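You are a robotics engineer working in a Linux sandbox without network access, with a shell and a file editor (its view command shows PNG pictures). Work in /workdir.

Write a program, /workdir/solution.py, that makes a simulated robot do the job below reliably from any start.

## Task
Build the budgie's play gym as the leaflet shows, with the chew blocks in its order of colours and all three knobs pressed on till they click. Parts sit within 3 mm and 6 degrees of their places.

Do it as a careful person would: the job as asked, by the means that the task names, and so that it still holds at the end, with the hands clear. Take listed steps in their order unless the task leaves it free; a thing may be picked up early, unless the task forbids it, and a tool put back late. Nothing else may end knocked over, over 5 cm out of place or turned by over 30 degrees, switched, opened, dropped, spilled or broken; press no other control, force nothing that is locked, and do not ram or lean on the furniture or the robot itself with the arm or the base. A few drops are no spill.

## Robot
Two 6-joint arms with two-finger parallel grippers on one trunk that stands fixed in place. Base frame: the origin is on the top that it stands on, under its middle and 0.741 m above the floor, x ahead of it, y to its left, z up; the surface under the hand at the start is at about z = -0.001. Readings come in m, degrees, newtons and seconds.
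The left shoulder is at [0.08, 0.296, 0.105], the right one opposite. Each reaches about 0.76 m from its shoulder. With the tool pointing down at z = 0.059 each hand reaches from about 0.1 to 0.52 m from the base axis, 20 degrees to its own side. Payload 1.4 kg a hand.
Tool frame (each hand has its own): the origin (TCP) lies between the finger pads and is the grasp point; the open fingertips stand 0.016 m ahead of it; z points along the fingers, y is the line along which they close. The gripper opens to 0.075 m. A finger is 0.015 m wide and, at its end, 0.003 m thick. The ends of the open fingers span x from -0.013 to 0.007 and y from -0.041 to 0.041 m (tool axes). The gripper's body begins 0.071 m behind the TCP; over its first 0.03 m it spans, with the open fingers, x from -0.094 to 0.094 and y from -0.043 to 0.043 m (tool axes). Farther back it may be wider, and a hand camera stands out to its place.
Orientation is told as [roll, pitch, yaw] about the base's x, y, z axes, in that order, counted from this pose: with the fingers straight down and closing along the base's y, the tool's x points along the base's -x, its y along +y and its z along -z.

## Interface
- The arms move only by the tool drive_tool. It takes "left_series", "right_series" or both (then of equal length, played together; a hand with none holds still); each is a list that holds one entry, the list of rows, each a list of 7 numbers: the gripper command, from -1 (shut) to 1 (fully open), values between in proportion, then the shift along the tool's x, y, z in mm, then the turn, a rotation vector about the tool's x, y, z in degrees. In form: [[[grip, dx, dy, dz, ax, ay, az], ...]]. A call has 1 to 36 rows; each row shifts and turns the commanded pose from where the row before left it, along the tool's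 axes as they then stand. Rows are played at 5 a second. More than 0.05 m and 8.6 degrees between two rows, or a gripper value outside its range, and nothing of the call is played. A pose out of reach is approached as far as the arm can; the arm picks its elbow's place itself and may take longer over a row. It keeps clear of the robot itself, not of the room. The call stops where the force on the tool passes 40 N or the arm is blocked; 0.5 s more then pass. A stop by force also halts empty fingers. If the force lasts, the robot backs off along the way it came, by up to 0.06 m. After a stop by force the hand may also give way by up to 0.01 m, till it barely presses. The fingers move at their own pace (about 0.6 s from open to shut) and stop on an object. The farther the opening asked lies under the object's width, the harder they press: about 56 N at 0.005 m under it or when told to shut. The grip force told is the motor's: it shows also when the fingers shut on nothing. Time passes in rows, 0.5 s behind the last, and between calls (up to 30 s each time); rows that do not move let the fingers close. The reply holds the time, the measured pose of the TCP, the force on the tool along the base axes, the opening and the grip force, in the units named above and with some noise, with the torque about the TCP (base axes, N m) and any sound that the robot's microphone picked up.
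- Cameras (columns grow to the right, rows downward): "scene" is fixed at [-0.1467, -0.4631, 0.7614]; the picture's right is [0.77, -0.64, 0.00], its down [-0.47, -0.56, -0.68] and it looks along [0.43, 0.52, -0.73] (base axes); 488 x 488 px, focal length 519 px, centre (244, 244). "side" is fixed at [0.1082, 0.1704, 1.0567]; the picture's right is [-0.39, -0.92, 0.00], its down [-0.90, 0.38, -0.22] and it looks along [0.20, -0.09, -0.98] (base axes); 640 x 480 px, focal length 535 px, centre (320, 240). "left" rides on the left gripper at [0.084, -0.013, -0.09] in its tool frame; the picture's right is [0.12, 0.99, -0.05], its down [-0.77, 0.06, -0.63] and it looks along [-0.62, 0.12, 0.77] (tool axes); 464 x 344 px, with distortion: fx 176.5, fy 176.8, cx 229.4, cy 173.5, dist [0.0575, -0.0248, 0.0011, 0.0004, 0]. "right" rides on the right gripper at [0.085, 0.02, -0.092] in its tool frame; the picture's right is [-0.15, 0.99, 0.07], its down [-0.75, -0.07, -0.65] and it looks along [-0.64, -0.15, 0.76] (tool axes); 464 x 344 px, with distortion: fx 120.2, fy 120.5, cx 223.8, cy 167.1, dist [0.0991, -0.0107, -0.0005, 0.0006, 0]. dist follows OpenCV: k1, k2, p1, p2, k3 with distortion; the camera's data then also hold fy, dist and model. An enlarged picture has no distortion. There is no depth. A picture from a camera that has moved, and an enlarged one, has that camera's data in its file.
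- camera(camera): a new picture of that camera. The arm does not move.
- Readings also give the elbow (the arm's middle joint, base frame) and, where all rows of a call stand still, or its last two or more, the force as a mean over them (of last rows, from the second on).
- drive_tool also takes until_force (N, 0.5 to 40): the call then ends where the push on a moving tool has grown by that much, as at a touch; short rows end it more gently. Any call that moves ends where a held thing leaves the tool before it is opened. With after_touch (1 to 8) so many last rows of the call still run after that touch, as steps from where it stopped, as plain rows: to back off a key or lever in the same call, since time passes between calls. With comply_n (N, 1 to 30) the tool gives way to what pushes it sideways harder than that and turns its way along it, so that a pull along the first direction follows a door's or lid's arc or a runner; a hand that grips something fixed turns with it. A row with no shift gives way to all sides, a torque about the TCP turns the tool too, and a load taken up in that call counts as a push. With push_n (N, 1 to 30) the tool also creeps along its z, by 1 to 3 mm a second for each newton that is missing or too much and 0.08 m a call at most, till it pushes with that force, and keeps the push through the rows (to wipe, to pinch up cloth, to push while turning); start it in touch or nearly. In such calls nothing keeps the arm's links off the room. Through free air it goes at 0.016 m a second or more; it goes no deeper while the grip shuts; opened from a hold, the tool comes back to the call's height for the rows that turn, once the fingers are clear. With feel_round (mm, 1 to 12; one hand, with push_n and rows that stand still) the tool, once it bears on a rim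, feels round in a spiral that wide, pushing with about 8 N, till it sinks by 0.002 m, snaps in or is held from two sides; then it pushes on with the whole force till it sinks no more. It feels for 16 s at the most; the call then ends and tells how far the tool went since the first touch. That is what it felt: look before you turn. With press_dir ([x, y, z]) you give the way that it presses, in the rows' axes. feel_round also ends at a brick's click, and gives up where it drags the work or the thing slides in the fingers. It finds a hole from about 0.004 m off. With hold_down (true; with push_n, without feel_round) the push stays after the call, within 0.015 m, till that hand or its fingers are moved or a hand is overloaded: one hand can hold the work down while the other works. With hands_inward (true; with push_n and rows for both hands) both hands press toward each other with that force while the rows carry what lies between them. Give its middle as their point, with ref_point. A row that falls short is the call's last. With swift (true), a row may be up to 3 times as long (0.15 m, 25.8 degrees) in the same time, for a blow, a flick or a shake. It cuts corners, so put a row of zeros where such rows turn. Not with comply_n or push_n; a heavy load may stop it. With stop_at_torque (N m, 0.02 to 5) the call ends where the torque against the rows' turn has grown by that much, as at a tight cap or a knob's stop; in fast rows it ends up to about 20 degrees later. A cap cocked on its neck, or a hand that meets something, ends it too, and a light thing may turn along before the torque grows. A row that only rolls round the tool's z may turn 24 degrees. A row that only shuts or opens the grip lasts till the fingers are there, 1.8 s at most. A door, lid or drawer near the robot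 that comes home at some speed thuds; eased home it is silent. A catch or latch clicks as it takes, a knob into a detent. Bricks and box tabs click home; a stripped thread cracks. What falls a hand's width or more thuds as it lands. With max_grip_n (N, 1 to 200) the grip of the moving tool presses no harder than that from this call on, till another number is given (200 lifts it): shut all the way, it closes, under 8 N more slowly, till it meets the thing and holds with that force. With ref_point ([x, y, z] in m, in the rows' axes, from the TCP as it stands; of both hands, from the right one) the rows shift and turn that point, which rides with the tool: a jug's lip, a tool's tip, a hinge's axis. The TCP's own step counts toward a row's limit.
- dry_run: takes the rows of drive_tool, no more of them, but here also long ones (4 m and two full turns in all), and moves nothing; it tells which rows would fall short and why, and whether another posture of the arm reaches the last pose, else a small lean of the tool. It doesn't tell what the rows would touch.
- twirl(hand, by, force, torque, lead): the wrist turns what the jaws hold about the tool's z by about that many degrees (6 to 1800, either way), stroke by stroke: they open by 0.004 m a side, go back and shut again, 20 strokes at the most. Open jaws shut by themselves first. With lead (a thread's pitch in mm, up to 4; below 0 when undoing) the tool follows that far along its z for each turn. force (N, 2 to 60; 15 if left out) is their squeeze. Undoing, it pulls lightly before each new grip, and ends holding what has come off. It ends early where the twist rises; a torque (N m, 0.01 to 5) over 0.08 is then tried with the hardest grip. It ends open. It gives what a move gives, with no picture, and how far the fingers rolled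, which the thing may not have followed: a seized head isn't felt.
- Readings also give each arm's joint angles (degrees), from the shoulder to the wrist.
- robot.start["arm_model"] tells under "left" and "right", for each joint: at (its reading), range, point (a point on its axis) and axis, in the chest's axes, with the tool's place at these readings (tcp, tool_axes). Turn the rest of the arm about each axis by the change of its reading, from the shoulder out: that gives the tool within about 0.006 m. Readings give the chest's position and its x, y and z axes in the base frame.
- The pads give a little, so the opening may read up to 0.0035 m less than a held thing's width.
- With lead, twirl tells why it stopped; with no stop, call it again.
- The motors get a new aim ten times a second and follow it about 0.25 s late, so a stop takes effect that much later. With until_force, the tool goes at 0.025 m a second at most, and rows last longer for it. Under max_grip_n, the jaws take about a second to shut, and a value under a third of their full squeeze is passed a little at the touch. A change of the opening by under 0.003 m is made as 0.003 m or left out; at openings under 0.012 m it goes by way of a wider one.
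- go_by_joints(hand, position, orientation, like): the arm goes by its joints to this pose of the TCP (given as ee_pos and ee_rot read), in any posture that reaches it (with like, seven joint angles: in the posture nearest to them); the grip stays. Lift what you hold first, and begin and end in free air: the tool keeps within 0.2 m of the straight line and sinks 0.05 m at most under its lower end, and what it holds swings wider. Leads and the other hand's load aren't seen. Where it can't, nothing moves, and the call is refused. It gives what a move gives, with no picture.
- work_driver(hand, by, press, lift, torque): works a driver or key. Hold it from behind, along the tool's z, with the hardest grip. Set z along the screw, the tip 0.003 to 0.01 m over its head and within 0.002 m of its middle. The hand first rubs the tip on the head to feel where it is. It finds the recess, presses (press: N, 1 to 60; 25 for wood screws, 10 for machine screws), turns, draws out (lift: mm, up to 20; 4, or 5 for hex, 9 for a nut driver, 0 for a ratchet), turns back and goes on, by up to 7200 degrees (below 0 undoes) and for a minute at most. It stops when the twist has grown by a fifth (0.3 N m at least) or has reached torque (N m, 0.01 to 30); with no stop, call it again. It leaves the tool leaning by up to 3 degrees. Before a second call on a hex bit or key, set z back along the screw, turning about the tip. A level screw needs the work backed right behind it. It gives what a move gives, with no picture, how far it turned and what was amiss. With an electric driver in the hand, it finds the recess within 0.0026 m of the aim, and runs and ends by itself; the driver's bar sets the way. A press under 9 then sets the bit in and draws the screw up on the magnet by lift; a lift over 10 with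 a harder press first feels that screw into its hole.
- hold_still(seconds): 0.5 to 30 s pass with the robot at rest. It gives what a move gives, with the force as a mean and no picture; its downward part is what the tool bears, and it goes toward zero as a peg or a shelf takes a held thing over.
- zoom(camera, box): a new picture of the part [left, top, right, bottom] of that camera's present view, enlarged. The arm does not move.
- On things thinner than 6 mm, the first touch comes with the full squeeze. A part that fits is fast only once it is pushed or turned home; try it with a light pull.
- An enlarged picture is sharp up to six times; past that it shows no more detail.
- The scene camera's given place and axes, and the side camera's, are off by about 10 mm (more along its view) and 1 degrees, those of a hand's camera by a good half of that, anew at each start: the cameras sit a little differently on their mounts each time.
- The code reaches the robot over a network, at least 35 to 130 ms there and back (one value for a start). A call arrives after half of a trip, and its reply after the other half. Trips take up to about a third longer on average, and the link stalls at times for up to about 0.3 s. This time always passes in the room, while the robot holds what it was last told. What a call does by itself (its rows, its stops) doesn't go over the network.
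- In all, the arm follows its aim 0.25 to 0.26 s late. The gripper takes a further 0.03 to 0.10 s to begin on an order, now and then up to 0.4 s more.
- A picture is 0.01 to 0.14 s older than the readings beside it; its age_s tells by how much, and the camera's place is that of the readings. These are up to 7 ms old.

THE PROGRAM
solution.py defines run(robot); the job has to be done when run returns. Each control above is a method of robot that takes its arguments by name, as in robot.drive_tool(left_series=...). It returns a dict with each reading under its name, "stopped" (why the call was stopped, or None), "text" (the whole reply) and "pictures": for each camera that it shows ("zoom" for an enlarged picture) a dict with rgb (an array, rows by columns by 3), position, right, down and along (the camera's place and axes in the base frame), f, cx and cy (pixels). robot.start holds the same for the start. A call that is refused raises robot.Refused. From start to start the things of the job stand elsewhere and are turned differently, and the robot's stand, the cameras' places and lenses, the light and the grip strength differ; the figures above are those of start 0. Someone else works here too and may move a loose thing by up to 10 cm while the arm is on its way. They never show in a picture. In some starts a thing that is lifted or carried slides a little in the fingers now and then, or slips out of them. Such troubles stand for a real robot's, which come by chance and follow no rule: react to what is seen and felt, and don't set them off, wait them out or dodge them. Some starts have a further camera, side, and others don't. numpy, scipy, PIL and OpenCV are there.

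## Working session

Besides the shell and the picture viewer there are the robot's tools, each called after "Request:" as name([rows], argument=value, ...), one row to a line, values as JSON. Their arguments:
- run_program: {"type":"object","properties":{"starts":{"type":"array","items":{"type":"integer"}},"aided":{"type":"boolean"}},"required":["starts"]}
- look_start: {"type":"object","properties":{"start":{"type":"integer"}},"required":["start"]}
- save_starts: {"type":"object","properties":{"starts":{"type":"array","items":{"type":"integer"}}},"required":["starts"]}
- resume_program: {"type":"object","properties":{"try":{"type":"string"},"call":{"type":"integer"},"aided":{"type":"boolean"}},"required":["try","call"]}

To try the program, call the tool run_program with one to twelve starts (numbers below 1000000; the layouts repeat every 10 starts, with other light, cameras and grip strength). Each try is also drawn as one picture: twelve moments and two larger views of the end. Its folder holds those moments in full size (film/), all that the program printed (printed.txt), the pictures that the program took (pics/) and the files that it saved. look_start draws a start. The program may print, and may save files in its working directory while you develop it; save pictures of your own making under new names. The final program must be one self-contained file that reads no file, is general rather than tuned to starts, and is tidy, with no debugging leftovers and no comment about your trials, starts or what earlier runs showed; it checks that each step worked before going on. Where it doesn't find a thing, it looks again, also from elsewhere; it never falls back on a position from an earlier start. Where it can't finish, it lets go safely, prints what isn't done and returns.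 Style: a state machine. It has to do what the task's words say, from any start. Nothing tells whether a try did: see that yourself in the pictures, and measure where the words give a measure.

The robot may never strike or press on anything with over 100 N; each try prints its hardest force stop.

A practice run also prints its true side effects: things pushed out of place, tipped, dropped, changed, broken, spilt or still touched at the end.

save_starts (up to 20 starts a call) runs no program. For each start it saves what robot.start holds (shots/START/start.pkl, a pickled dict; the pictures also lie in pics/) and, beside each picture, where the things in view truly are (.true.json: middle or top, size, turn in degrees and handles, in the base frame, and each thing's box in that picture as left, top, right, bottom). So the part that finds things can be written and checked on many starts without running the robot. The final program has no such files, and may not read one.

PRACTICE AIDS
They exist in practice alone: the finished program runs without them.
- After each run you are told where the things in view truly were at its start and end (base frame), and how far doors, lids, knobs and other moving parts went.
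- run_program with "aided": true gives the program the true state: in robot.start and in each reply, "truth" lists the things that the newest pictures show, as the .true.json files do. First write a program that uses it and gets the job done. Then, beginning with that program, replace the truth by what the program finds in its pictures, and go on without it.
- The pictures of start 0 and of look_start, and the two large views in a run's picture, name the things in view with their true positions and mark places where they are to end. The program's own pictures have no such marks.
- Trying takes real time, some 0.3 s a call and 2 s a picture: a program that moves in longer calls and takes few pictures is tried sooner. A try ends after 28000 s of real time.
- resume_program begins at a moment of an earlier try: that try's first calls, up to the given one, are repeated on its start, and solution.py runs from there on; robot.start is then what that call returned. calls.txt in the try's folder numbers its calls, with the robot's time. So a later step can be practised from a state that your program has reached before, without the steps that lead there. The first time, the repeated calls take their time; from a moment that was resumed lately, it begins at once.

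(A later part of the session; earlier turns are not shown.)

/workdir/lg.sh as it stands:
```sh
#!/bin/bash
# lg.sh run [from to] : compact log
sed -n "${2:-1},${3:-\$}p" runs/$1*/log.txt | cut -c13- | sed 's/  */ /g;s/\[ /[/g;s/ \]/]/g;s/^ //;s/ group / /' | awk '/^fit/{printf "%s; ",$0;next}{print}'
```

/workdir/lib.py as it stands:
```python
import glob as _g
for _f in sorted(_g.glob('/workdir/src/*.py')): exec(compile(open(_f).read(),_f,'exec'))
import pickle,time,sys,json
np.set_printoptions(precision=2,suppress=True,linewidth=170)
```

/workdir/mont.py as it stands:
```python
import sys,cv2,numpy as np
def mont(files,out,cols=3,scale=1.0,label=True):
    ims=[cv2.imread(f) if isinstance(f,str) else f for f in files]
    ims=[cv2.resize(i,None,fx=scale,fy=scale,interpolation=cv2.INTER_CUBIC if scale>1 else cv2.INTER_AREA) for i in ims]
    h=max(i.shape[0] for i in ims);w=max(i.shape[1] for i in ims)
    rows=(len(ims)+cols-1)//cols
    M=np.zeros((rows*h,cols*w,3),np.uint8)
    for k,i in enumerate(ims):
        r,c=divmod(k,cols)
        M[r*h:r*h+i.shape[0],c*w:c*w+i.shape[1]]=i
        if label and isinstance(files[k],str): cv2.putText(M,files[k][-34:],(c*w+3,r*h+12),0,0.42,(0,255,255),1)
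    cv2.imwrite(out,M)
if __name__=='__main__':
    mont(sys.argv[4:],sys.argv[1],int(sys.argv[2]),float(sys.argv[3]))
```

```bash
cd /workdir && cat src/b_shapes.py src/c_vision.py
```

```text
# ---------------------------------------------------------------- shapes
# A piece is (edges, clouds). An edge holds its two ends and the normals of the faces beside it and
# serves to find the outline in a picture; the convex hulls of the clouds fill the piece's volume.

def corners(xs, ys, zs):
    return np.array(list(itertools.product(xs, ys, zs)), float)


def hull_piece(points):
    hull = ConvexHull(points)
    edges = []
    for i, (face, beside) in enumerate(zip(hull.simplices, hull.neighbors)):
        for k, j in enumerate(beside):
            mine, other = hull.equations[i, :3], hull.equations[j, :3]
            if i < j and mine @ other < 0.9999:
                edges.append([*hull.points[np.delete(face, k)], mine, other])
    return np.array(edges), [hull.points]


def box_piece(xs, ys, zs, rounding=0.0):
    sharp = corners(xs, ys, zs)
    return hull_piece(sharp + np.sign(sharp.mean(0) - sharp) * rounding)[0], [sharp]


def revolved(profile, angles):
    r, z = np.asarray(profile, float).T[..., None]
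    return np.stack([r * np.cos(angles), r * np.sin(angles), z + 0 * angles], -1)


def turned_piece(profile, runs=()):
    """A profile of (radius, height), with the air on its right, turned about z; runs index its convex stretches."""
    profile = np.array(profile, float)
    way = unit(np.diff(profile, axis=0))
    angles = np.linspace(0, 2 * np.pi, 48, endpoint=False)
    points = revolved(profile, angles)
    normals = revolved(way[:, ::-1] * [1, -1], angles + angles[1] / 2)
    lengthwise = np.stack([points[:-1], points[1:], normals, np.roll(normals, 1, 1)], 2)[np.abs(way[:, 1]) > 0.01]
    around = np.stack([points[1:-1], np.roll(points[1:-1], -1, 1), normals[:-1], normals[1:]], 2)
    convex = way[:-1, 0] * way[1:, 1] > way[:-1, 1] * way[1:, 0]
    outside = way[np.abs(way[:, 1]) > 0.01, 1] > 0
    edges = np.vstack([lengthwise[outside].reshape(-1, 4, 3), around[convex].reshape(-1, 4, 3)])
    return edges, [revolved(profile[first:last + 1], angles[::3]).reshape(-1, 3) for first, last in runs]


def hole_rim(x, y, z, radius, bevel):
    return moved(turned_piece([(radius + 5, 0), (radius + 1.2 * bevel, 0), (radius, -bevel), (radius, -5)]), pose((x, y, z)))


def slot_rim(x, y, z, length, width, bevel):
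    edges = []
    for along, across, a, b in ((X, Y, length / 2, width / 2), (Y, X, width / 2, length / 2)):
        for wall in (across, -across):
            for out, down, face in ((1.2 * bevel, 0, Z), (0, bevel, -wall)):
                middle = np.array([x, y, z - down]) + (b + out) * wall
                edges.append([middle - a * along, middle + a * along, face, unit(1.2 * Z - wall)])
    return np.array(edges), []


def rod_piece(start, end, radius):
    length = norm(np.subtract(end, start))
    way = np.subtract(end, start) / length
    lean = unit(np.cross(Z, way)) * np.arccos(np.clip(way[2], -1, 1)) if way[2] > -0.9999 else np.pi * X
    return moved(turned_piece([(radius, 0), (radius, length)], [(0, 1)]), pose(start, lean))


def loft_pieces(stations):
    """Frusta between rectangles, each given as (z, x from, x to, y from, y to)."""
    rings = [corners((x0, x1), (y0, y1), (z,)) for z, x0, x1, y0, y1 in stations]
    pieces = [hull_piece(np.vstack(pair)) for pair in zip(rings, rings[1:])]
    return [(edges[(edges[:, 0, 2] != edges[:, 1, 2]) | (edges[:, 0, 2] == stations[0][0])], clouds) for edges, clouds in pieces]


def moved(piece, T):
    edges, clouds = piece
    edges = edges @ T[:3, :3].T
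    edges[:, :2] += T[:3, 3]
    return edges, [apply(T, cloud) for cloud in clouds]


class Shape:
    """Pieces drawn in millimetres, joined and scaled to metres."""

    def __init__(self, pieces, scale=1.0):
        edges = np.vstack([piece[0] for piece in pieces])
        cuts = np.ceil(norm(edges[:, 1] - edges[:, 0]) / 8).astype(int)
        index = np.concatenate([np.arange(n) for n in cuts])[:, None]
        edges = np.repeat(edges, cuts, 0)
        self.run = (edges[:, 1] - edges[:, 0]) / np.repeat(cuts, cuts)[:, None] * scale * MM
        self.start = edges[:, 0] * scale * MM + index * self.run
        self.faces = edges[:, 2:]
        self.crease = (edges[:, 2] * edges[:, 3]).sum(1) < 0.75
        hulls = [ConvexHull(cloud * scale * MM) for piece in pieces for cloud in piece[1]]
        self.solids = [np.unique(hull.equations.round(6), axis=0) for hull in hulls]
        self.points = np.vstack([hull.points[hull.vertices] for hull in hulls])
        self.low, self.high = self.points.min(0), self.points.max(0)
        self.middle = (self.low + self.high) / 2
        self.radius = norm(self.points - self.middle).max()
        self.box = corners(*zip(self.low, self.high))
        self.skin = self.start[np.unique(np.rint(self.start / (9 * MM)), axis=0, return_index=True)[1]]

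    def distance(self, points):
        """How far points, in the shape's own frame, are outside it at least."""
        return np.min([(points @ planes[:, :3].T + planes[:, 3]).max(-1) for planes in self.solids], 0)

    def hides(self, eye, points, margin):
        """Whether the shape, grown by the margin, lies between the eye and each point."""
        hidden = np.zeros(len(points), bool)
        for planes in self.solids:
            gap = planes[:, :3] @ eye + planes[:, 3] - margin
            rate = (points - eye) @ planes[:, :3].T + 1e-12
            crossing = -gap / rate
            hidden |= np.where(rate < 0, crossing, 0).max(1, initial=0) < np.where(rate > 0, crossing, 1).min(1, initial=1)
        return hidden


# ---------------------------------------------------------------- the kit, in millimetres at its nominal size

BOARD_TOP = 30
POST_HOLES, CHEW_HOLE, CUP_HOLE, SLOTS = ((-115, 58), (25, 58)), (100, 45), (92, -43), ((-55, -4), (-55, -64))
RACK_TOP = 24
RACK_HOLES, RACK_SLOTS = ((-60, -55, 6), (0, -55, 6), (60, -55, 6)), ((0, 0, 12), (0, 50, 12))
NOTCHES, NOTCH_DEPTH = ((-36, 36), (0, 60), (36, 84)), 11
HOOK_HEIGHT, HOOK_RADIUS, WIRE_RADIUS, WIRE_SPAN = 86, 9.4, 1.4, 39
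PAGE = pose((0, 0, 3), Y * 30 * DEG) @ frame_from((0, 0, 0), Z, -X)


def board_pieces():
    return ([box_piece((-140, 140), (-85, 85), (3, BOARD_TOP)), hole_rim(*CUP_HOLE, BOARD_TOP, 22.35, 0.8)]
            + [hole_rim(*hole, BOARD_TOP, 9.25, 0.8) for hole in (*POST_HOLES, CHEW_HOLE)]
            + [slot_rim(*slot, BOARD_TOP, 108.8, 10.6, 0.8) for slot in SLOTS])


def rack_pieces():
    return ([box_piece((-85, 85), (-80, 75), (0, RACK_TOP), 0.3)] + [hole_rim(*hole[:2], RACK_TOP, 10.9, 0.3) for hole in RACK_HOLES]
            + [slot_rim(*slot[:2], RACK_TOP, 112, 13.5, 0.3) for slot in RACK_SLOTS])


def plan_pieces():
    """The leaflet's picture of the board from above."""
    return [moved(box_piece((64, 177.5), (11, 79.5), (-0.1, 0)), PAGE)]


def leaflet_pieces():
    """The sheet with the lines that frame its pictures, and its stand."""
    lines = [((-201.5, v), (201.5, v)) for v in (7.3, 94, 182, 269.5)]
    lines += [((u, 7.3), (u, 269.5)) for u in (-201.5, -121.5, 40.5, 201.5)] + [((u, 94), (u, 269.5)) for u in (-40.5, 121.5)]
    printed = np.array([[(*a, 0), (*b, 0), Z, 0.5 * Z] for a, b in lines], float), []
    stand = np.zeros((0, 4, 3)), [np.array([(x, y, z) for x, z in ((8, 0), (170, 0), (125, 200)) for y in (-140, 140)], float)]
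    return [moved(piece, PAGE) for piece in (box_piece((-210, 210), (0, 300), (-2, 0)), printed)] + plan_pieces() + [stand]


def ball_pieces():
    """A tennis ball in its tray."""
    ball = turned_piece([(33 * np.sin(a), 35 - 33 * np.cos(a)) for a in np.linspace(0, np.pi, 13)], [(1, 11)])
    return [ball, (np.zeros((0, 4, 3)), rod_piece((0, 0, 0), (0, 0, 20), 70)[1])]


def side_pieces():
    rim, clouds, thick = [(-53.8, 0)], [], (-4.9, 4.9)
    for x, top in NOTCHES:
        left, right, floor = max(x - 18, -53.8), min(x + 18, 53.8), top - NOTCH_DEPTH
        notch = [(4.85, floor), (4.85, top - 0.9), (5.85, top)]
        rim += [(left, top), *((x - u, z) for u, z in notch[::-1]), *((x + u, z) for u, z in notch), (right, top)]
        clouds += [corners(xs, thick, (0, z)) for xs, z in (((left, 53.8), floor), ((left, x - 4.85), top), ((x + 4.85, 53.8), top))]
    points = np.array([(x, 0, z) for x, z in rim + [(53.8, 0)]], float)
    normals = unit(np.cross(np.roll(points, -1, 0) - points, Y))
    edges = []
    for i, (here, there) in enumerate(zip(points, np.roll(points, -1, 0))):
        edges += [[here + y * Y, there + y * Y, normals[i], np.sign(y) * Y] for y in thick]
        if np.cross(normals[i - 1], normals[i])[1] > 0:
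            edges.append([here + thick[0] * Y, here + thick[1] * Y, normals[i - 1], normals[i]])
    return [(np.array(edges), clouds)]


def rung_pieces():
    upper = [(7, 21.5), (4.5, 24), (4.5, 41.1), (3.6, 42), (0, 42)]
    return [turned_piece([(r, -z) for r, z in upper[::-1]] + upper, [(1, 3), (3, 6), (6, 8)])]


def post_pieces(length, shoulder):
    return [turned_piece([(0, 0), (7.8, 0), (9, 1.2), (9, shoulder), (5, shoulder), (5, length - 1.2), (3.8, length), (0, length)],
                         [(1, 3), (4, 6)])]


def pierced_pieces(x, width, height):
    rim = hole_rim(x, 0, height / 2, 5.4, 0.75)
    return [box_piece((x - width / 2, x + width / 2), (-width / 2, width / 2), (-height / 2, height / 2), 0.25),
            rim, moved(rim, spin(X, np.pi))]


def beam_pieces():
    return pierced_pieces(70, 24, 12) + pierced_pieces(-70, 24, 12) + [rod_piece((-58, 0, 0), (58, 0, 0), 6)]


def cup_pieces():
    return [turned_piece([(0, 0), (20.7, 0), (22, 1.3), (22, 34), (18.7, 34), (18.7, 3)], [(1, 3)])]


def knob_pieces(radius, height):
    dome = [(radius, 0.77 * height), (0.81 * radius, 0.93 * height), (0.4 * radius, height), (0, height)]
    return [turned_piece([(0, 0), (radius - 0.3, 0), (radius, 0.3)] + dome, [(1, 5)]), moved(hole_rim(0, 0, 0, 5.2, 0.8), spin(X, np.pi))]


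def swing_pieces():
    bar = turned_piece([(0, -45), (6, -45), (7, -44), (7, 44), (6, 45), (0, 45)], [(1, 4)])
    hook = [(HOOK_RADIUS * np.cos(a), HOOK_HEIGHT + HOOK_RADIUS * np.sin(a)) for a in np.linspace(0, np.pi, 5)]
    path = [(0, 7), (0, 43), (HOOK_RADIUS, 63), *hook, (-HOOK_RADIUS, HOOK_HEIGHT - 5)]
    return [moved(bar, spin(Y, np.pi / 2))] + [
        rod_piece((x, *a), (x, *b), WIRE_RADIUS) for x in (-WIRE_SPAN, WIRE_SPAN) for a, b in zip(path, path[1:])]


# ---------------------------------------------------------------- the robot's own shapes, in millimetres

FINGER = np.array([(16, -5, 7, -0.15, 3), (-10.9, -28.6, 7, 0.75, 7.7), (-28, -45, 7, 1.93, 14.8), (-48, -97, 7, 3.1, 23.2)])
FINGERS = {side: Shape(loft_pieces(FINGER * [1, 1, 1, side, side])) for side in (1, -1)}
SLIDES = {side: Shape([box_piece((-97, 8), sorted((3 * side, 28 * side)), (-75, -48))]) for side in (1, -1)}
PALM = Shape([box_piece((-97, 8), (-43, 43), (-82, -58)), rod_piece((-44, 0, -200), (-44, 0, -82), 33)])
CAMERA = Shape([box_piece((-14, 14), (-14, 14), (-28, -2))])
LIMBS = [Shape([box_piece((-38, 38), (-38, 38), (-35, length + 35))]) for length in (264, 252, 74)]
WRIST_MOTOR = Shape([rod_piece((0, 0, 0), (0, 0, 85), 32)])
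ARM_FOOT = Shape([box_piece((-45, 45), (-115, 115), (-115, -98)), rod_piece((0, 0, -105), (0, 0, 45), 55)])
POLE = Shape([rod_piece((0, 0, -10), (0, 0, 110), 62), rod_piece((0, 0, 110), (0, 0, 900), 22)])


def hand_balls():
    """Balls that fill the gripper, as rows of x, y, z, radius and the share of the opening that adds to y."""
    balls = [(x, y, -70, 14, 0) for x in (-4, -30, -58, -85) for y in (-30, 0, 30)]
    balls += [(-44, 0, -105, 34, 0), (-44, 0, -135, 34, 0), (-86, 0, -96, 17, 0)] + [(x, 0, x / 5 - 120, 10, 0) for x in (0, 20, 40, 60)]
    for side in (1, -1):
        balls += [(x, 15 * side, -58, 14, side / 2) for x in (-5, -31, -58, -85)]
        for z in (14.3, 9, 3, -4, -12, -21, -32, -44):
            back, front, inner, outer = (np.interp(-z, -FINGER[:, 0], FINGER[:, k]) for k in range(1, 5))
            r = (outer - inner) / 2
            xs = np.linspace(back + 1.3 * r, front - r, 1 + int((front - back) / max(5.5, 2.6 * r)))
            balls += [(x, side * (inner + r), z, r, side / 2) for x in xs]
    return np.array(balls) * [MM, MM, MM, MM, 1]


HAND_BALLS = hand_balls()


# ---------------------------------------------------------------- seeing: models fitted to the edges in pictures

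COLOURS = {  # hue from, to; saturation from, to
    "wood": (20, 48, 0.30, 0.72), "rack": (5, 38, 0.28, 0.75), "orange": (12, 34, 0.64, 1), "yellow": (36, 62, 0.58, 1),
    "green": (95, 155, 0.38, 1), "blue": (200, 236, 0.36, 1), "purple": (248, 305, 0.28, 1), "pink": (315, 365, 0.28, 0.60),
    "red": (342, 374, 0.62, 1), "lime": (56, 88, 0.6, 1), "white": (-180, 540, 0, 0.33)}
TONES = (np.arange(256, dtype=np.float32) / 255) ** 1.7
SLANTS = 8
CHANCE = np.random.default_rng(0)


class Frame:
    """Something with a pose in the base frame that a fit may correct."""

    def __init__(self, T):
        self.T = T


class Body(Frame):
    def __init__(self, name, shape, T=None, colour=None, margin=0.0):
        super().__init__(T)
        self.name, self.shape, self.colour, self.margin = name, shape, colour, margin

    @property
    def middle(self):
        return apply(self.T, self.shape.middle)

    @property
    def box(self):
        return apply(self.T, self.shape.box)


def hidden_by(bodies, eye, points, extra=0.0):
    """Which of the points the bodies, grown by so much extra, hide from the eye."""
    hidden = np.zeros(len(points), bool)
    rays = points - eye
    for body in bodies:
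        nearest = np.clip(rays @ (body.middle - eye) / (rays * rays).sum(1), 0, 1)
        near = ~hidden & (norm(eye + nearest[:, None] * rays - body.middle) < body.shape.radius + body.margin + extra)
        if near.any():
            local = inverse(body.T)
            hidden[near] = body.shape.hides(apply(local, eye), apply(local, points[near]), body.margin + extra)
    return hidden


class View:
    """A picture without distortion, taken by a camera that sits at `mount` on `frame`."""

    def __init__(self, picture, frame, mount=np.eye(4), blockers=()):
        self.rgb, self.f = picture["rgb"], picture["f"]
        self.centre = np.array([picture["cx"], picture["cy"]]) - 0.5
        self.size = np.array(self.rgb.shape[1::-1])
        self.frame, self.mount, self.blockers = frame, mount, list(blockers)
        self.tone = cv2.GaussianBlur(TONES[self.rgb], (0, 0), 0.7)
        self.hsv = cv2.cvtColor(cv2.GaussianBlur(self.rgb / np.float32(255), (0, 0), 0.9), cv2.COLOR_RGB2HSV)
        self.masks, self.gaps = {}, {}

    @property
    def T(self):
        return self.frame.T @ self.mount

    def pixels(self, seen):
        """Pixels of points given in the camera's frame."""
        return seen[..., :2] / np.maximum(seen[..., 2:], 1e-4) * self.f + self.centre

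    def project(self, points):
        return self.pixels(apply(inverse(self.T), points))

    def inside(self, pixels, border=3):
        return ((pixels >= border) & (pixels <= self.size - 1 - border)).all(-1)

    def rays(self, pixels):
        flat = (np.asarray(pixels, float) - self.centre) / self.f
        return np.concatenate([flat, np.ones_like(flat[..., :1])], -1) @ self.T[:3, :3].T

    def on_level(self, pixels, z):
        """Where the rays through the pixels come down to a height."""
        rays, eye = self.rays(pixels), self.T[:3, 3]
        return eye + rays * (z - eye[2]) / np.minimum(rays[..., 2:], -1e-3)

    def mask(self, colour):
        if colour not in self.masks:
            first, last, pale, deep = COLOURS[colour]
            hue, saturation, value = cv2.split(self.hsv)
            mask = ((hue - first) % 360 <= last - first) & (saturation >= pale) & (saturation <= deep) & (value > 0.07)
            if colour == "white":
                grey = value * (1 - saturation)
                mask &= (grey > min(1.3 * np.median(grey), 0.6)) & ((saturation < 0.15) | (np.abs(hue - 124) > 46))
            self.masks[colour] = mask.astype(np.uint8)
        return self.masks[colour]

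    def edge_gaps(self, colour):
        """For each slant of an edge, every pixel's distance to the next such edge that borders on the colour."""
        if colour not in self.gaps:
            contrast = 0.5 * np.log(self.tone + 0.04)
            gx, gy = cv2.Sobel(contrast, -1, 1, 0), cv2.Sobel(contrast, -1, 0, 1)
            edges = cv2.Canny((gx * 125).astype(np.int16), (gy * 125).astype(np.int16), 18, 40, L2gradient=True) > 0
            if colour:
                edges &= cv2.dilate(self.mask(colour), np.ones((5, 5), np.uint8)) > 0
            slant = np.arctan2(2 * (gx * gy).sum(2), (gx * gx - gy * gy).sum(2)) / (2 * np.pi) * SLANTS
            self.gaps[colour] = np.stack([np.minimum(cv2.distanceTransform(
                (~(edges & (np.abs((slant - k + SLANTS / 2) % SLANTS - SLANTS / 2) < 0.95))).astype(np.uint8),
                cv2.DIST_L2, 3), 250).astype(np.uint8) for k in range(SLANTS)])
        return self.gaps[colour]


def sample(image, pixels):
    return cv2.remap(image, pixels.astype(np.float32), None, cv2.INTER_LINEAR, borderMode=cv2.BORDER_REPLICATE)


@dataclass
class Outline:
    """Points on the edges that a body shows in a view."""
    points: np.ndarray
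    pixels: np.ndarray
    normals: np.ndarray
    depth: np.ndarray
    rim: np.ndarray
    shown: float  # the share of the whole outline that nothing else hides


def outline(view, body, others=(), count=250):
    shape, to_camera = body.shape, inverse(view.T) @ body.T
    facing = np.einsum("ekj,ej->ek", shape.faces, inverse(to_camera)[:3, 3] - shape.start) > 0
    rim = facing[:, 0] != facing[:, 1]
    edges = np.flatnonzero(rim | (facing[:, 0] & shape.crease))
    start = view.pixels(apply(to_camera, shape.start[edges]))
    run = view.pixels(apply(to_camera, shape.start[edges] + shape.run[edges])) - start
    ends = np.r_[0, np.cumsum(norm(run) * (view.inside(start, -20) & view.inside(start + run, -20)))]
    marks = np.arange(1, ends[-1], max(ends[-1] / count, 2))
    k = np.searchsorted(ends, marks) - 1
    points = shape.start[edges[k]] + ((marks - ends[k]) / np.diff(ends)[k])[:, None] * shape.run[edges[k]]
    seen = apply(to_camera, points)
    pixels, normals = view.pixels(seen), unit(run[k, ::-1] * [1, -1])
    outward = view.pixels(apply(to_camera, points + 0.1 * MM * shape.faces[edges[k]].sum(1))) - pixels
    normals *= np.where((outward * normals).sum(1) < 0, -1, 1)[:, None]
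    eye, others = view.T[:3, 3], [other for other in (*view.blockers, *others) if other is not body]
    whole = ~hidden_by([body], eye, apply(body.T, points), -1.1 * MM - body.margin)
    keep = whole & view.inside(pixels)
    keep[keep] = ~hidden_by(others, eye, apply(body.T, points[keep]))
    shown = keep.sum() / max(whole.sum(), 1) * view.inside(start, -20).mean()
    return Outline(points[keep], pixels[keep], normals[keep], seen[keep, 2], rim[edges[k]][keep], shown)


def edge_offsets(view, line, colour, reach):
    """For each outline point: the offset along its normal to the likeliest edge, and how clear that edge is."""
    half = int(np.ceil(reach.max())) + 3
    steps = np.arange(-half, half + 0.1, 0.5)
    track = line.pixels[:, None] + steps[:, None] * line.normals[:, None]
    aside = 1.2 * (line.normals[:, ::-1] * [1, -1])[:, None]
    left, middle, right = (sample(view.tone, track + k * aside) for k in (-1, 0, 1))
    across = norm((left + middle + right)[:, 3:] - (left + middle + right)[:, :-3]) / 4.5
    along = norm((right - left)[:, 1:-2] + (right - left)[:, 2:-1]) / 4.8
    steps = steps[2:-3] + 0.25
    before, peak, after = across[:, :-2], across[:, 1:-1], across[:, 2:]
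    level = 2 * (middle[:, 2:-3].mean(2) + 0.04)
    strength = np.maximum((peak - 1.5 * along[:, 1:-1]) / level - 0.012, 0) * (peak >= before) * (peak > after)
    clarity = strength / (strength + 0.04)
    if colour:
        tinted = cv2.dilate(sample(view.mask(colour), track - 2 * line.normals[:, None]), np.ones((1, 5), np.uint8))
        either = cv2.dilate(tinted, np.ones((1, 9), np.uint8), anchor=(0, 0))
        clarity = clarity * (0.3 + 0.7 * np.where(line.rim[:, None], tinted, either)[:, 2:-3])
    best = np.arange(len(peak)), (clarity * np.maximum(1 - (steps / (reach[:, None] + 1)) ** 2, 0) ** 2).argmax(1)
    fine = (before - after)[best] / np.minimum((before - 2 * peak + after)[best], -1e-6) / 4
    return steps[best[1]] + np.clip(fine, -0.25, 0.25), clarity[best] * (best[1] > 0)


@dataclass
class Link:
    """What is known of a frame beforehand: its pose on its parent (the base, if none) and how sure that is."""
    frame: Frame
    leeway: np.ndarray
    parent: Frame = None
    mean: np.ndarray = None

    def __post_init__(self):
        if self.mean is None:
            self.mean = self.relative()

    def relative(self):
        return inverse(self.parent.T) @ self.frame.T if self.parent else self.frame.T


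class Fit:
    """Moves the linked frames till the bodies' outlines lie on the edges in the views."""

    def __init__(self, pairs, links, others=(), stages=(2.0, 1.0, 0.5, 0.2, 0.0)):
        self.pairs, self.links, self.others = pairs, links, others
        self.slots = {link.frame: slice(6 * i, 6 * i + 6) for i, link in enumerate(links)}
        prior = self.priors()[0]
        doubt = np.linalg.inv(prior.T @ prior)
        for stage in stages:
            self.matches = [match for pair in pairs if (match := self.match(*pair, doubt * stage ** 2))]
            for _ in range(3):
                self.step()

    def priors(self):
        J, errors = np.zeros((6 * len(self.links),) * 2), []
        for link in self.links:
            rows, weight = self.slots[link.frame], inverse(link.leeway)
            J[rows, rows] = weight
            if link.parent in self.slots:
                J[rows, self.slots[link.parent]] = -weight @ adjoint(inverse(link.relative()))
            errors.append(weight @ twist(inverse(link.relative()) @ link.mean))
        return J, np.concatenate(errors)

    def slopes(self, view, body, line):
        """The outline's pixels, and how they move along their normals as each frame moves."""
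        to_camera = inverse(view.T) @ body.T
        seen = apply(to_camera, line.points)
        pull = np.c_[line.normals, -(line.normals * seen[:, :2]).sum(1) / seen[:, 2]] * view.f / seen[:, 2:]
        pull = pull @ to_camera[:3, :3]
        own = np.c_[pull, np.cross(line.points, pull)]
        J = np.zeros((len(seen), 6 * len(self.links)))
        if body in self.slots:
            J[:, self.slots[body]] += own
        if view.frame in self.slots:
            J[:, self.slots[view.frame]] -= own @ adjoint(inverse(body.T) @ view.frame.T)
        return view.pixels(seen), J

    def match(self, view, body, doubt):
        line = outline(view, body, self.others)
        if len(line.points) < 8:
            return None
        J = self.slopes(view, body, line)[1]
        noise = np.hypot(0.85 if body.name == "leaflet" else 0.35, 0.15 * MM * view.f / line.depth)
        reach = np.clip(np.sqrt(np.einsum("ij,jk,ik->i", J, doubt, J)) + 3 * noise, 1.5, 22)
        offsets, clarity = edge_offsets(view, line, body.colour, reach)
        return view, body, line, line.pixels + offsets[:, None] * line.normals, clarity, noise, reach

    def step(self):
        J, errors = self.priors()
        H, g = J.T @ J, J.T @ errors
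        self.support = {}
        for view, body, line, found, clarity, noise, reach in self.matches:
            pixels, J = self.slopes(view, body, line)
            errors = ((found - pixels) * line.normals).sum(1)
            weights = clarity / (1 + (errors / (0.5 * reach)) ** 2) ** 2 / noise ** 2 * 0.15
            H, g = H + J.T @ (weights[:, None] * J), g + J.T @ (weights * errors)
            self.support[view, body] = (np.abs(errors) < 0.5 + 2 * noise) & (clarity > 0.2)
        self.covariance = np.linalg.inv(H)
        change = self.covariance @ g
        for frame, rows in self.slots.items():
            frame.T = frame.T @ pose(change[rows][:3], change[rows][3:])

    def share(self, body, frame=None):
        """The share of a body's outline that lies on edges, in all views or in those taken from one frame."""
        hits = [hit for (view, seen), hit in self.support.items() if seen is body and frame in (None, view.frame)]
        return np.concatenate(hits).sum() / (sum(map(len, hits)) + 10) if hits else 0.0

    def doubt(self, frame, point, other=None):
        """The standard deviation of a point of a frame along its worst direction, relative to another frame."""
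        J = np.zeros((3, len(self.covariance)))
        for node, sign in ((frame, 1), (other, -1)):
            if node in self.slots:
                J[:, self.slots[node]] = sign * adjoint(pose(-apply(frame.T, point)) @ node.T)[:3]
        return np.sqrt(np.linalg.eigvalsh(J @ self.covariance @ J.T)[-1])


def search(pairs, frame, starts, room, others=(), count=500, depth=np.zeros(3)):
    """Tries many poses of a frame around the starts and leaves it at the best. They spread by the leeway `room`
    and along the base frame's vector `depth`. Unless it is the camera's frame, the bodies move along with it."""

    def move_to(T):
        frame.T = T
        for body, seat in seats.items():
            body.T = T @ seat

    def lines_at(T):
        move_to(T)
        lines = [(view, body, outline(view, body, others, 70)) for view, body in pairs]
        return [entry for entry in lines if len(entry[2].points) >= 8]

    def misfit(poses, lines, blur):
        total, points = np.full(len(poses), 6.0), 10
        for view, body, line in lines:
            to_camera = inverse(view.T) @ poses @ seats[body] if seats else inverse(poses @ view.mount) @ body.T
            pixels = view.pixels(apply(to_camera, line.points))
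            if (view, body) not in scatter:
                scatter[view, body] = np.median(norm(pixels - pixels[0]))
            tolerance = np.clip(blur * scatter[view, body], 2.5, 30)
            slant = np.rint(np.arctan2(line.normals[:, 1], line.normals[:, 0]) / np.pi * SLANTS).astype(int) % SLANTS
            at = np.clip(np.rint(pixels), 0, view.size - 1).astype(int)
            gaps = np.minimum(view.edge_gaps(body.colour)[slant, at[..., 1], at[..., 0]] / tolerance, 1)
            total, points = total + np.where(view.inside(pixels, 0), gaps, 0.8).sum(1), points + len(slant)
        return total / points

    seats = {body: inverse(frame.T) @ body.T for view, body in pairs if view.frame is not frame}
    scatter, free = {}, np.r_[room.any(0), depth.any()]
    tips = [(1.0, T, T, np.zeros(7)) for T in starts]
    for width, keep in ((1.0, 8), (0.35, 5), (0.15, 3), (0.06, 2), (0.025, 1)):
        tried = []
        for _, _, origin, away in tips:
            number = count * max(1, 6 // len(tips)) if width == 1 else 200
            aways = away + np.vstack([np.zeros(7), CHANCE.normal(size=(number, 7)) * free * width])
            poses = origin @ nudges(aways[:, :6] @ room.T)
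            poses[:, :3, 3] += aways[:, 6:] * depth
            costs = misfit(poses, lines_at(poses[0]), 0.35 * width) + 0.004 * (aways ** 2).sum(1)
            tried += [(costs[i], poses[i], origin, aways[i]) for i in np.argsort(costs)[:max(1, keep // len(tips))]]
        tips = sorted(tried, key=lambda tip: tip[0])[:keep]
    move_to(tips[0][1])


def camera_pose(picture):
    T = pose(picture["position"])
    T[:3, :3] = Rotation.from_matrix(np.c_[picture["right"], picture["down"], picture["along"]]).as_matrix()
    return T
```

```bash
cd /workdir && wc -l runs/022*/log.txt; grep -n PLACE runs/022*/log.txt; cat ed.py off.py
```

```text
310 runs/022_start133/log.txt
1:   0    0.0 PLACE ladder side left 1.2283330107050985
30:  45  236.7 PLACE ladder side left 2.5815279393702726
62:  83  280.9 PLACE rung left 2.0400363258259158
91: 128  331.0 PLACE rung left 2.35739776938254
123: 181  380.0 PLACE rung right 2.5128886265262924
155: 229  434.5 PLACE chew post left 1.385442231364921
def sub(p,*pairs):
    import glob
    p=glob.glob('/workdir/src/'+p+'*')[0];s=open(p).read()
    for a,b in zip(pairs[::2],pairs[1::2]):
        if '…' in a:
            x,y=a.split('…');i=s.index(x);j=s.index(y,i+len(x))+len(y);s=s[:i]+b+s[j:]
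        else:
            assert a in s,(p,a)
            s=s.replace(a,b)
    open(p,'w').write(s)
exec(open('/workdir/lib.py').read())
from mont import mont
import glob,os,pickle,json,sys,time
class Fake:
    def __init__(s,st):
        s.start=dict(pickle.load(open('/workdir/shots/0/start.pkl','rb')));s.start['pictures']=st['lenses']
def restore(job,st):
    job.rig.known=st['known'];job.rig.sightings=st['sightings'];job.world.rescale();w=job.world
    for t,(n,c,T,b,*more) in zip(w.things,st['things']):
        t.T=T;t.base=None if b is None else w.things[b]
        if more: t.__dict__.update(more[0])
    for h,a in job.arms.items(): a.__dict__.update(st['arms'][h])
    job.eyes.lenses=st['lenses'];job.__dict__.update(st['job'])
    return job
def load(d):
    st=pickle.load(open(f'/workdir/runs/{d}/out.pkl','rb'))[0]
    return restore(Job(Fake(st)),st)
def pic(f):
    p=json.load(open(f.replace('.png','.json')));p['rgb']=cv2.imread(f)[:,:,::-1].copy();return p
def overlay(view,bodies,others=()):
    im=view.rgb[:,:,::-1].copy()
    for b in bodies:
        if b.T is None: continue
        for p in outline(view,b,others,count=160).pixels: cv2.circle(im,tuple(np.rint(p*8).astype(int)),6,(255,255,0),-1,cv2.LINE_AA,3)
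    return im
```

```bash
cd /workdir && ./lg.sh 022 1 200
```

```text
PLACE ladder side left 1.2283330107050985
fit 1 ra80 si77 si82 po0 po88 po87; moved [-0.86 -3.15 -1.79 -0.36 -0.01 -0.01]
fit 2 ra79 si78 si80 po0 po87 po78; moved [-0.45 2.29 -0.26 0.08 0.02 0.22]
settled [0.79 -1.21 0.08 -0.08 0.05 0.31]
width 9.9 of 10.4
fit 3 hold si82; hold [-1.53 0. -0.83 -0.22 -0.14 0.15]
fit 4 hold si84; hold [-0.2 -0.03 -0.42 0.1 0.06 -0.05]
fit 5 bo96 si86; seen [1.64 1.13 31.91 -0.08 0.14 0.21] T[0. -0. -1.] 0
fit 6 bo97 si86; seen [-0.75 1.86 13.48 -0.02 -0.17 0.19] T[1. 0. -0.] 0
miss 2.17
fit 7 bo89 si85; seen [0.58 0.61 16.63 0.04 -0.4 0.05] T[1. 0. -0.] 0
miss 1.12
fit 8 bo91 si85; seen [0.23 0.01 16.64 0.06 -0.4 -0.05] T[0. -0. -0.] 0
miss 0.78
entered [-0.53 -0.4 -6.55 0.66 0.94 -0.05]
down [0.49 1.36 0.03 0.12 0.04 0.23]
pushed [0.29 1.46 -0.23 0.03 0.07 0.33]
fit 9 bo96 si80; seen [-0.45 -0.4 0.28 0. -0.13 -0.01] T[1. 0. 0.] 0
fit 10 bo96 si77; sits [-0.41 -0.08 0.18 -0.02 0.11 0.1] T[0. -0. -1.] 0
PLACE ladder side left 2.5815279393702726
fit 11 ra71 si77 po95 po91 po82; moved [0.27 0.15 0.29 0.03 -0.06 0.19]
fit 12 ra72 si80 po90 po77 po79; moved [0.31 0.23 -1.5 -0.72 0.06 -0.25]
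settled [-0.1 -0.27 -0.14 -0.09 -0.02 0.1]
width 9.9 of 10.4
fit 13 hold si80; fit 14 hold si80; fit 15 hold si80; fit 16 hold si80; hold [-0.05 0.04 -0.22 -0.18 0.07 0.08]
fit 17 hold si76; fit 18 hold si75; fit 19 hold si75; fit 20 hold si74; hold [0.06 0.01 -0.1 -0. -0.41 -0.02]
fit 21 bo93 si87 si81; seen [0.03 2.98 33.33 -0.32 0.4 0.16] T[-0. 0. -1.] 1
fit 22 bo93 si85 si79; seen [-0.19 0.74 13.74 -0.25 -0.5 0.] T[1. -0. -1.] 1
miss 1.01
fit 23 bo85 si87 si80; seen [0.83 -0.5 15.01 -0.15 -0.68 -0.06] T[-0. -0. -1.] 1
miss 0.28
entered [-0.48 -0.06 -5.9 0.38 0.84 -0.05]
down [-0.49 0.14 0.99 0.04 -0.04 -0.12]
pushed [-0.64 0.21 0.65 -0.07 -0.33 -0.07]
fit 24 bo95 si86 si77; seen [-0.32 -0.18 0.89 0.09 -0.56 -0.06] T[1. -0. -0.] 1
fit 25 bo95 si77 si86; sits [-0.12 -0.03 0.3 -0.04 -0.08 -0.08] T[0. -1. -1.] 0
PLACE rung left 2.0400363258259158
fit 26 loose ru75; moved [-0.12 0.46 1.84 0. 0.01 0.4]
fit 27 loose ru87; moved [2.18 1.33 -0.78 0.01 0.05 0.11]
settled [0.47 0.33 -0.13 -0.12 0.06 0.11]
width 13.3 of 14.8
fit 28 hold ru83; hold [-0.55 -0.09 -0.29 -0.01 -0.08 -0.09]
fit 29 hold ru86; hold [-0.11 0.02 0.14 0.01 0.03 0.04]
fit 30 bo94 si82 si79 ru86; seen [0.15 0.8 34.26 0.19 -0.15 -0.27] T[1. -0. -1.] 90
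fit 31 bo94 si82 si80 ru84; seen [-0.45 0.5 13.77 -0.06 -0.86 -0.01] T[1. 0. -1.] 91
miss 0.93
fit 32 bo94 si84 si80 ru84; seen [1.47 1.12 15.97 0.19 -0.97 0.34] T[1. -1. -0.] 91
miss 1.42
fit 33 bo94 si79 si79 ru87; seen [1.03 0.14 16.35 -0.18 -0.77 0.05] T[1. -1. -1.] 91
miss 0.23
entered [-1.34 0.27 -7.4 -0.07 1.9 0.12]
down [-0.74 0.25 0.7 -0.05 0.28 0.01]
pushed [-1.21 0.89 0.07 0.21 0.14 0.]
fit 34 bo87 si81 si79 ru81; seen [-1.16 0.02 0.55 -0.21 -0.1 -0.11] T[1. -0. -1.] 90
fit 35 bo95 si81 si81 ru86; sits [-1.05 -0.2 0.54 0.02 0.06 -0.02] T[0. -0. -1.] 90
PLACE rung left 2.35739776938254
fit 36 loose ru79; moved [-2.83 -3.3 -1.17 0.01 0.09 0.04]
fit 37 loose ru83; moved [2.36 0.64 -0.51 0.01 0.13 0.15]
settled [0.63 -2.79 -3.3 0.48 -0.08 0.08]
width 13.0 of 14.8
fit 38 hold ru83; hold [-0.32 -0.17 2.95 0.02 0.3 -0.07]
fit 39 hold ru84; hold [-0.41 0.05 0.6 0. 0.2 0.02]
fit 40 bo96 si80 si83 ru79 ru84; seen [0.36 -0.76 31.15 -0.3 0.09 0.02] T[0. -0. -1.] 90
fit 41 bo96 si80 si81 ru80 ru84; seen [0.2 0.89 15.59 0.01 -0.31 0.17] T[0. 0. -0.] 90
miss 0.99
fit 42 bo96 si78 si81 ru79 ru84; seen [1.07 2.41 13.5 0.57 -0.72 0.27] T[1. -0. -0.] 91
miss 2.73
fit 43 bo95 si78 si83 ru80 ru84; seen [-0.09 0.91 14.27 0.07 -0.36 0.01] T[1. -1. -1.] 90
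miss 1.03
fit 44 bo93 si81 si82 ru80 ru84; seen [0.42 -0.23 15.11 0.14 -0.79 0.03] T[0. -1. -1.] 91
miss 0.21
entered [-0.62 -0. -8.57 0.54 1.73 0.16]
down [1.64 1.39 0.93 0.26 -0.04 0.16]
pushed [1.37 1.65 0.48 0.06 -0.11 0.19]
fit 45 bo94 si76 si77 ru82 ru81; seen [0.37 -0.46 0.65 -0.13 0.07 -0.08] T[0. -0. -0.] 90
fit 46 bo95 si79 si78 ru80 ru85; sits [0.69 -0.09 0.51 0.03 0.08 0.02] T[0. 0. -0.] 90
PLACE rung right 2.5128886265262924
fit 47 loose ru85; moved [-1.66 -0.34 -1.46 -0. -0.13 -0.07]
fit 48 loose ru87; moved [-0.18 -0.67 -0.37 0. 0.02 -0.19]
settled [0.44 -1.39 -0.85 0.21 0.01 -0.12]
width 13.3 of 14.8
fit 49 hold ru82; hold [-0.54 0.08 -0.51 0.02 0.02 0.12]
fit 50 hold ru82; hold [-0.11 0.01 0.19 -0.01 0.05 -0.04]
fit 51 bo96 si77 si75 ru70 ru81 ru83; seen [-0.38 2.72 31.27 0.03 0. 0.31] T[0. 0. -0.] 90
fit 52 bo95 si76 si76 ru78 ru82 ru86; seen [1.53 -1.7 14.59 0.31 -0.11 -0.09] T[0. -0. -1.] 90
miss 2.27
fit 53 bo95 si76 si77 ru73 ru81 ru84; seen [0.81 -0.83 15.47 0.83 0.2 0.01] T[0. -0. -1.] 90
miss 1.04
fit 54 bo95 si78 si77 ru75 ru81 ru83; seen [-0.66 0.45 16.56 1.28 0.09 0.64] T[-0. -1. -1.] 90
miss 1.02
fit 55 bo95 si78 si76 ru74 ru80 ru84; seen [0.34 -0.05 16.45 1.06 -0.25 0.47] T[-0. -0. -1.] 90
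miss 0.45
entered [0.01 -0.69 -6.53 -0.27 0.5 0.49]
down [-0.77 0.74 1.09 0.08 0.31 0.36]
pushed [-1.62 0.6 -0.11 0.3 0.27 0.38]
fit 56 bo93 si78 si73 ru79 ru81 ru82; seen [1.14 -0.69 0.67 0.45 0.08 0.03] T[-0. -0. -1.] 90
fit 57 bo93 si76 si76 ru83 ru81 ru82; sits [0.82 -0.56 0.61 0.1 0.19 0.13] T[-0. -1. -1.] 90
PLACE chew post left 1.385442231364921
fit 58 ra80 po86 po91 po82; moved [0.17 -3.23 1.68 0.7 -0.33 -0.39]
fit 59 ra83 po81 po88 po86; moved [0.33 0.33 -0.37 0.08 0.31 0.26]
settled [-1.51 0.72 -1.23 -0.01 -0.17 0.13]
width 9.3 of 10.6
fit 60 hold po79; fit 61 hold po79; fit 62 hold po83; hold [-0.59 0.08 1.47 0.04 1.56 -0.04]
fit 63 hold po79; fit 64 hold po80; fit 65 hold po78; fit 66 hold po78; hold [0.34 0.01 -0.38 -0.05 -0.45 0.04]
fit 67 bo98 si0 si0 ru0 ru0 ru0 po85; seen [-0.57 3.22 41.97 -0.29 -0.02 0.14] T[-1. -1. -0.] 0
fit 68 bo97 si0 si0 ru0 ru0 ru0 po84; seen [1.66 0.54 30.73 -0.68 -0.33 0.12] T[-1. -1. -1.] 1
miss 1.62
fit 69 bo97 si0 si0 ru0 ru0 ru0 po82; seen [-0.71 -1.13 27.86 -0.66 -0.25 -0.5] T[-1. -1. -1.] 1
miss 1.28
fit 70 bo97 si0 si0 ru0 ru0 ru0 po82; seen [-0.46 -0.64 28.65 -0.46 -0.34 0.02] T[-1. -0. -1.] 1
miss 0.87
fit 71 bo97 si0 si0 ru0 ru0 ru0 po80; seen [0.03 -0.56 28.77 -0.41 -0.5 -0.16] T[-1. -0. -1.] 1
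miss 0.39
entered [0.21 -0.56 -2.13 0.01 -0.24 -0.14]
rocked [-0.11 -0.36 -8.47 0.8 0.21 -0.1]
down [0.61 0.3 4.07 -0.11 0.05 0.1]
pushed [0.37 0.44 3.28 -0.08 0.17 0.14]
fit 72 bo96 si0 si0 ru0 ru0 ru0 po69; seen [0.12 -0.42 4.6 0.15 -0.01 -0.08] T[-1. -1. -1.] 0
pushed [-0.33 0.8 2.34 -0.19 0.39 0.24]
fit 73 bo96 si0 si0 ru0 ru0 ru0 po73; seen [0.12 -0.48 4.54 -0.06 0.1 -0.05] T[-1. -1. -1.] 0
pushed [-2.92 2.19 0.38 0.26 0.97 0.02]
fit 74 bo97 si0 si0 ru0 ru0 ru0 po69; seen [0.08 -0.46 4.54 -0.02 0.17 -0.05] T[-1. -1. -1.] 0
fit 75 bo97 si0 si0 ru0 ru0 ru0 po83; seen [1.44 -0.04 28. -0.03 -0.24 0.16] T[-1. -0. -0.] 0
miss 1.16
fit 76 bo97 si0 si0 ru0 ru0 ru0 po83; 
```

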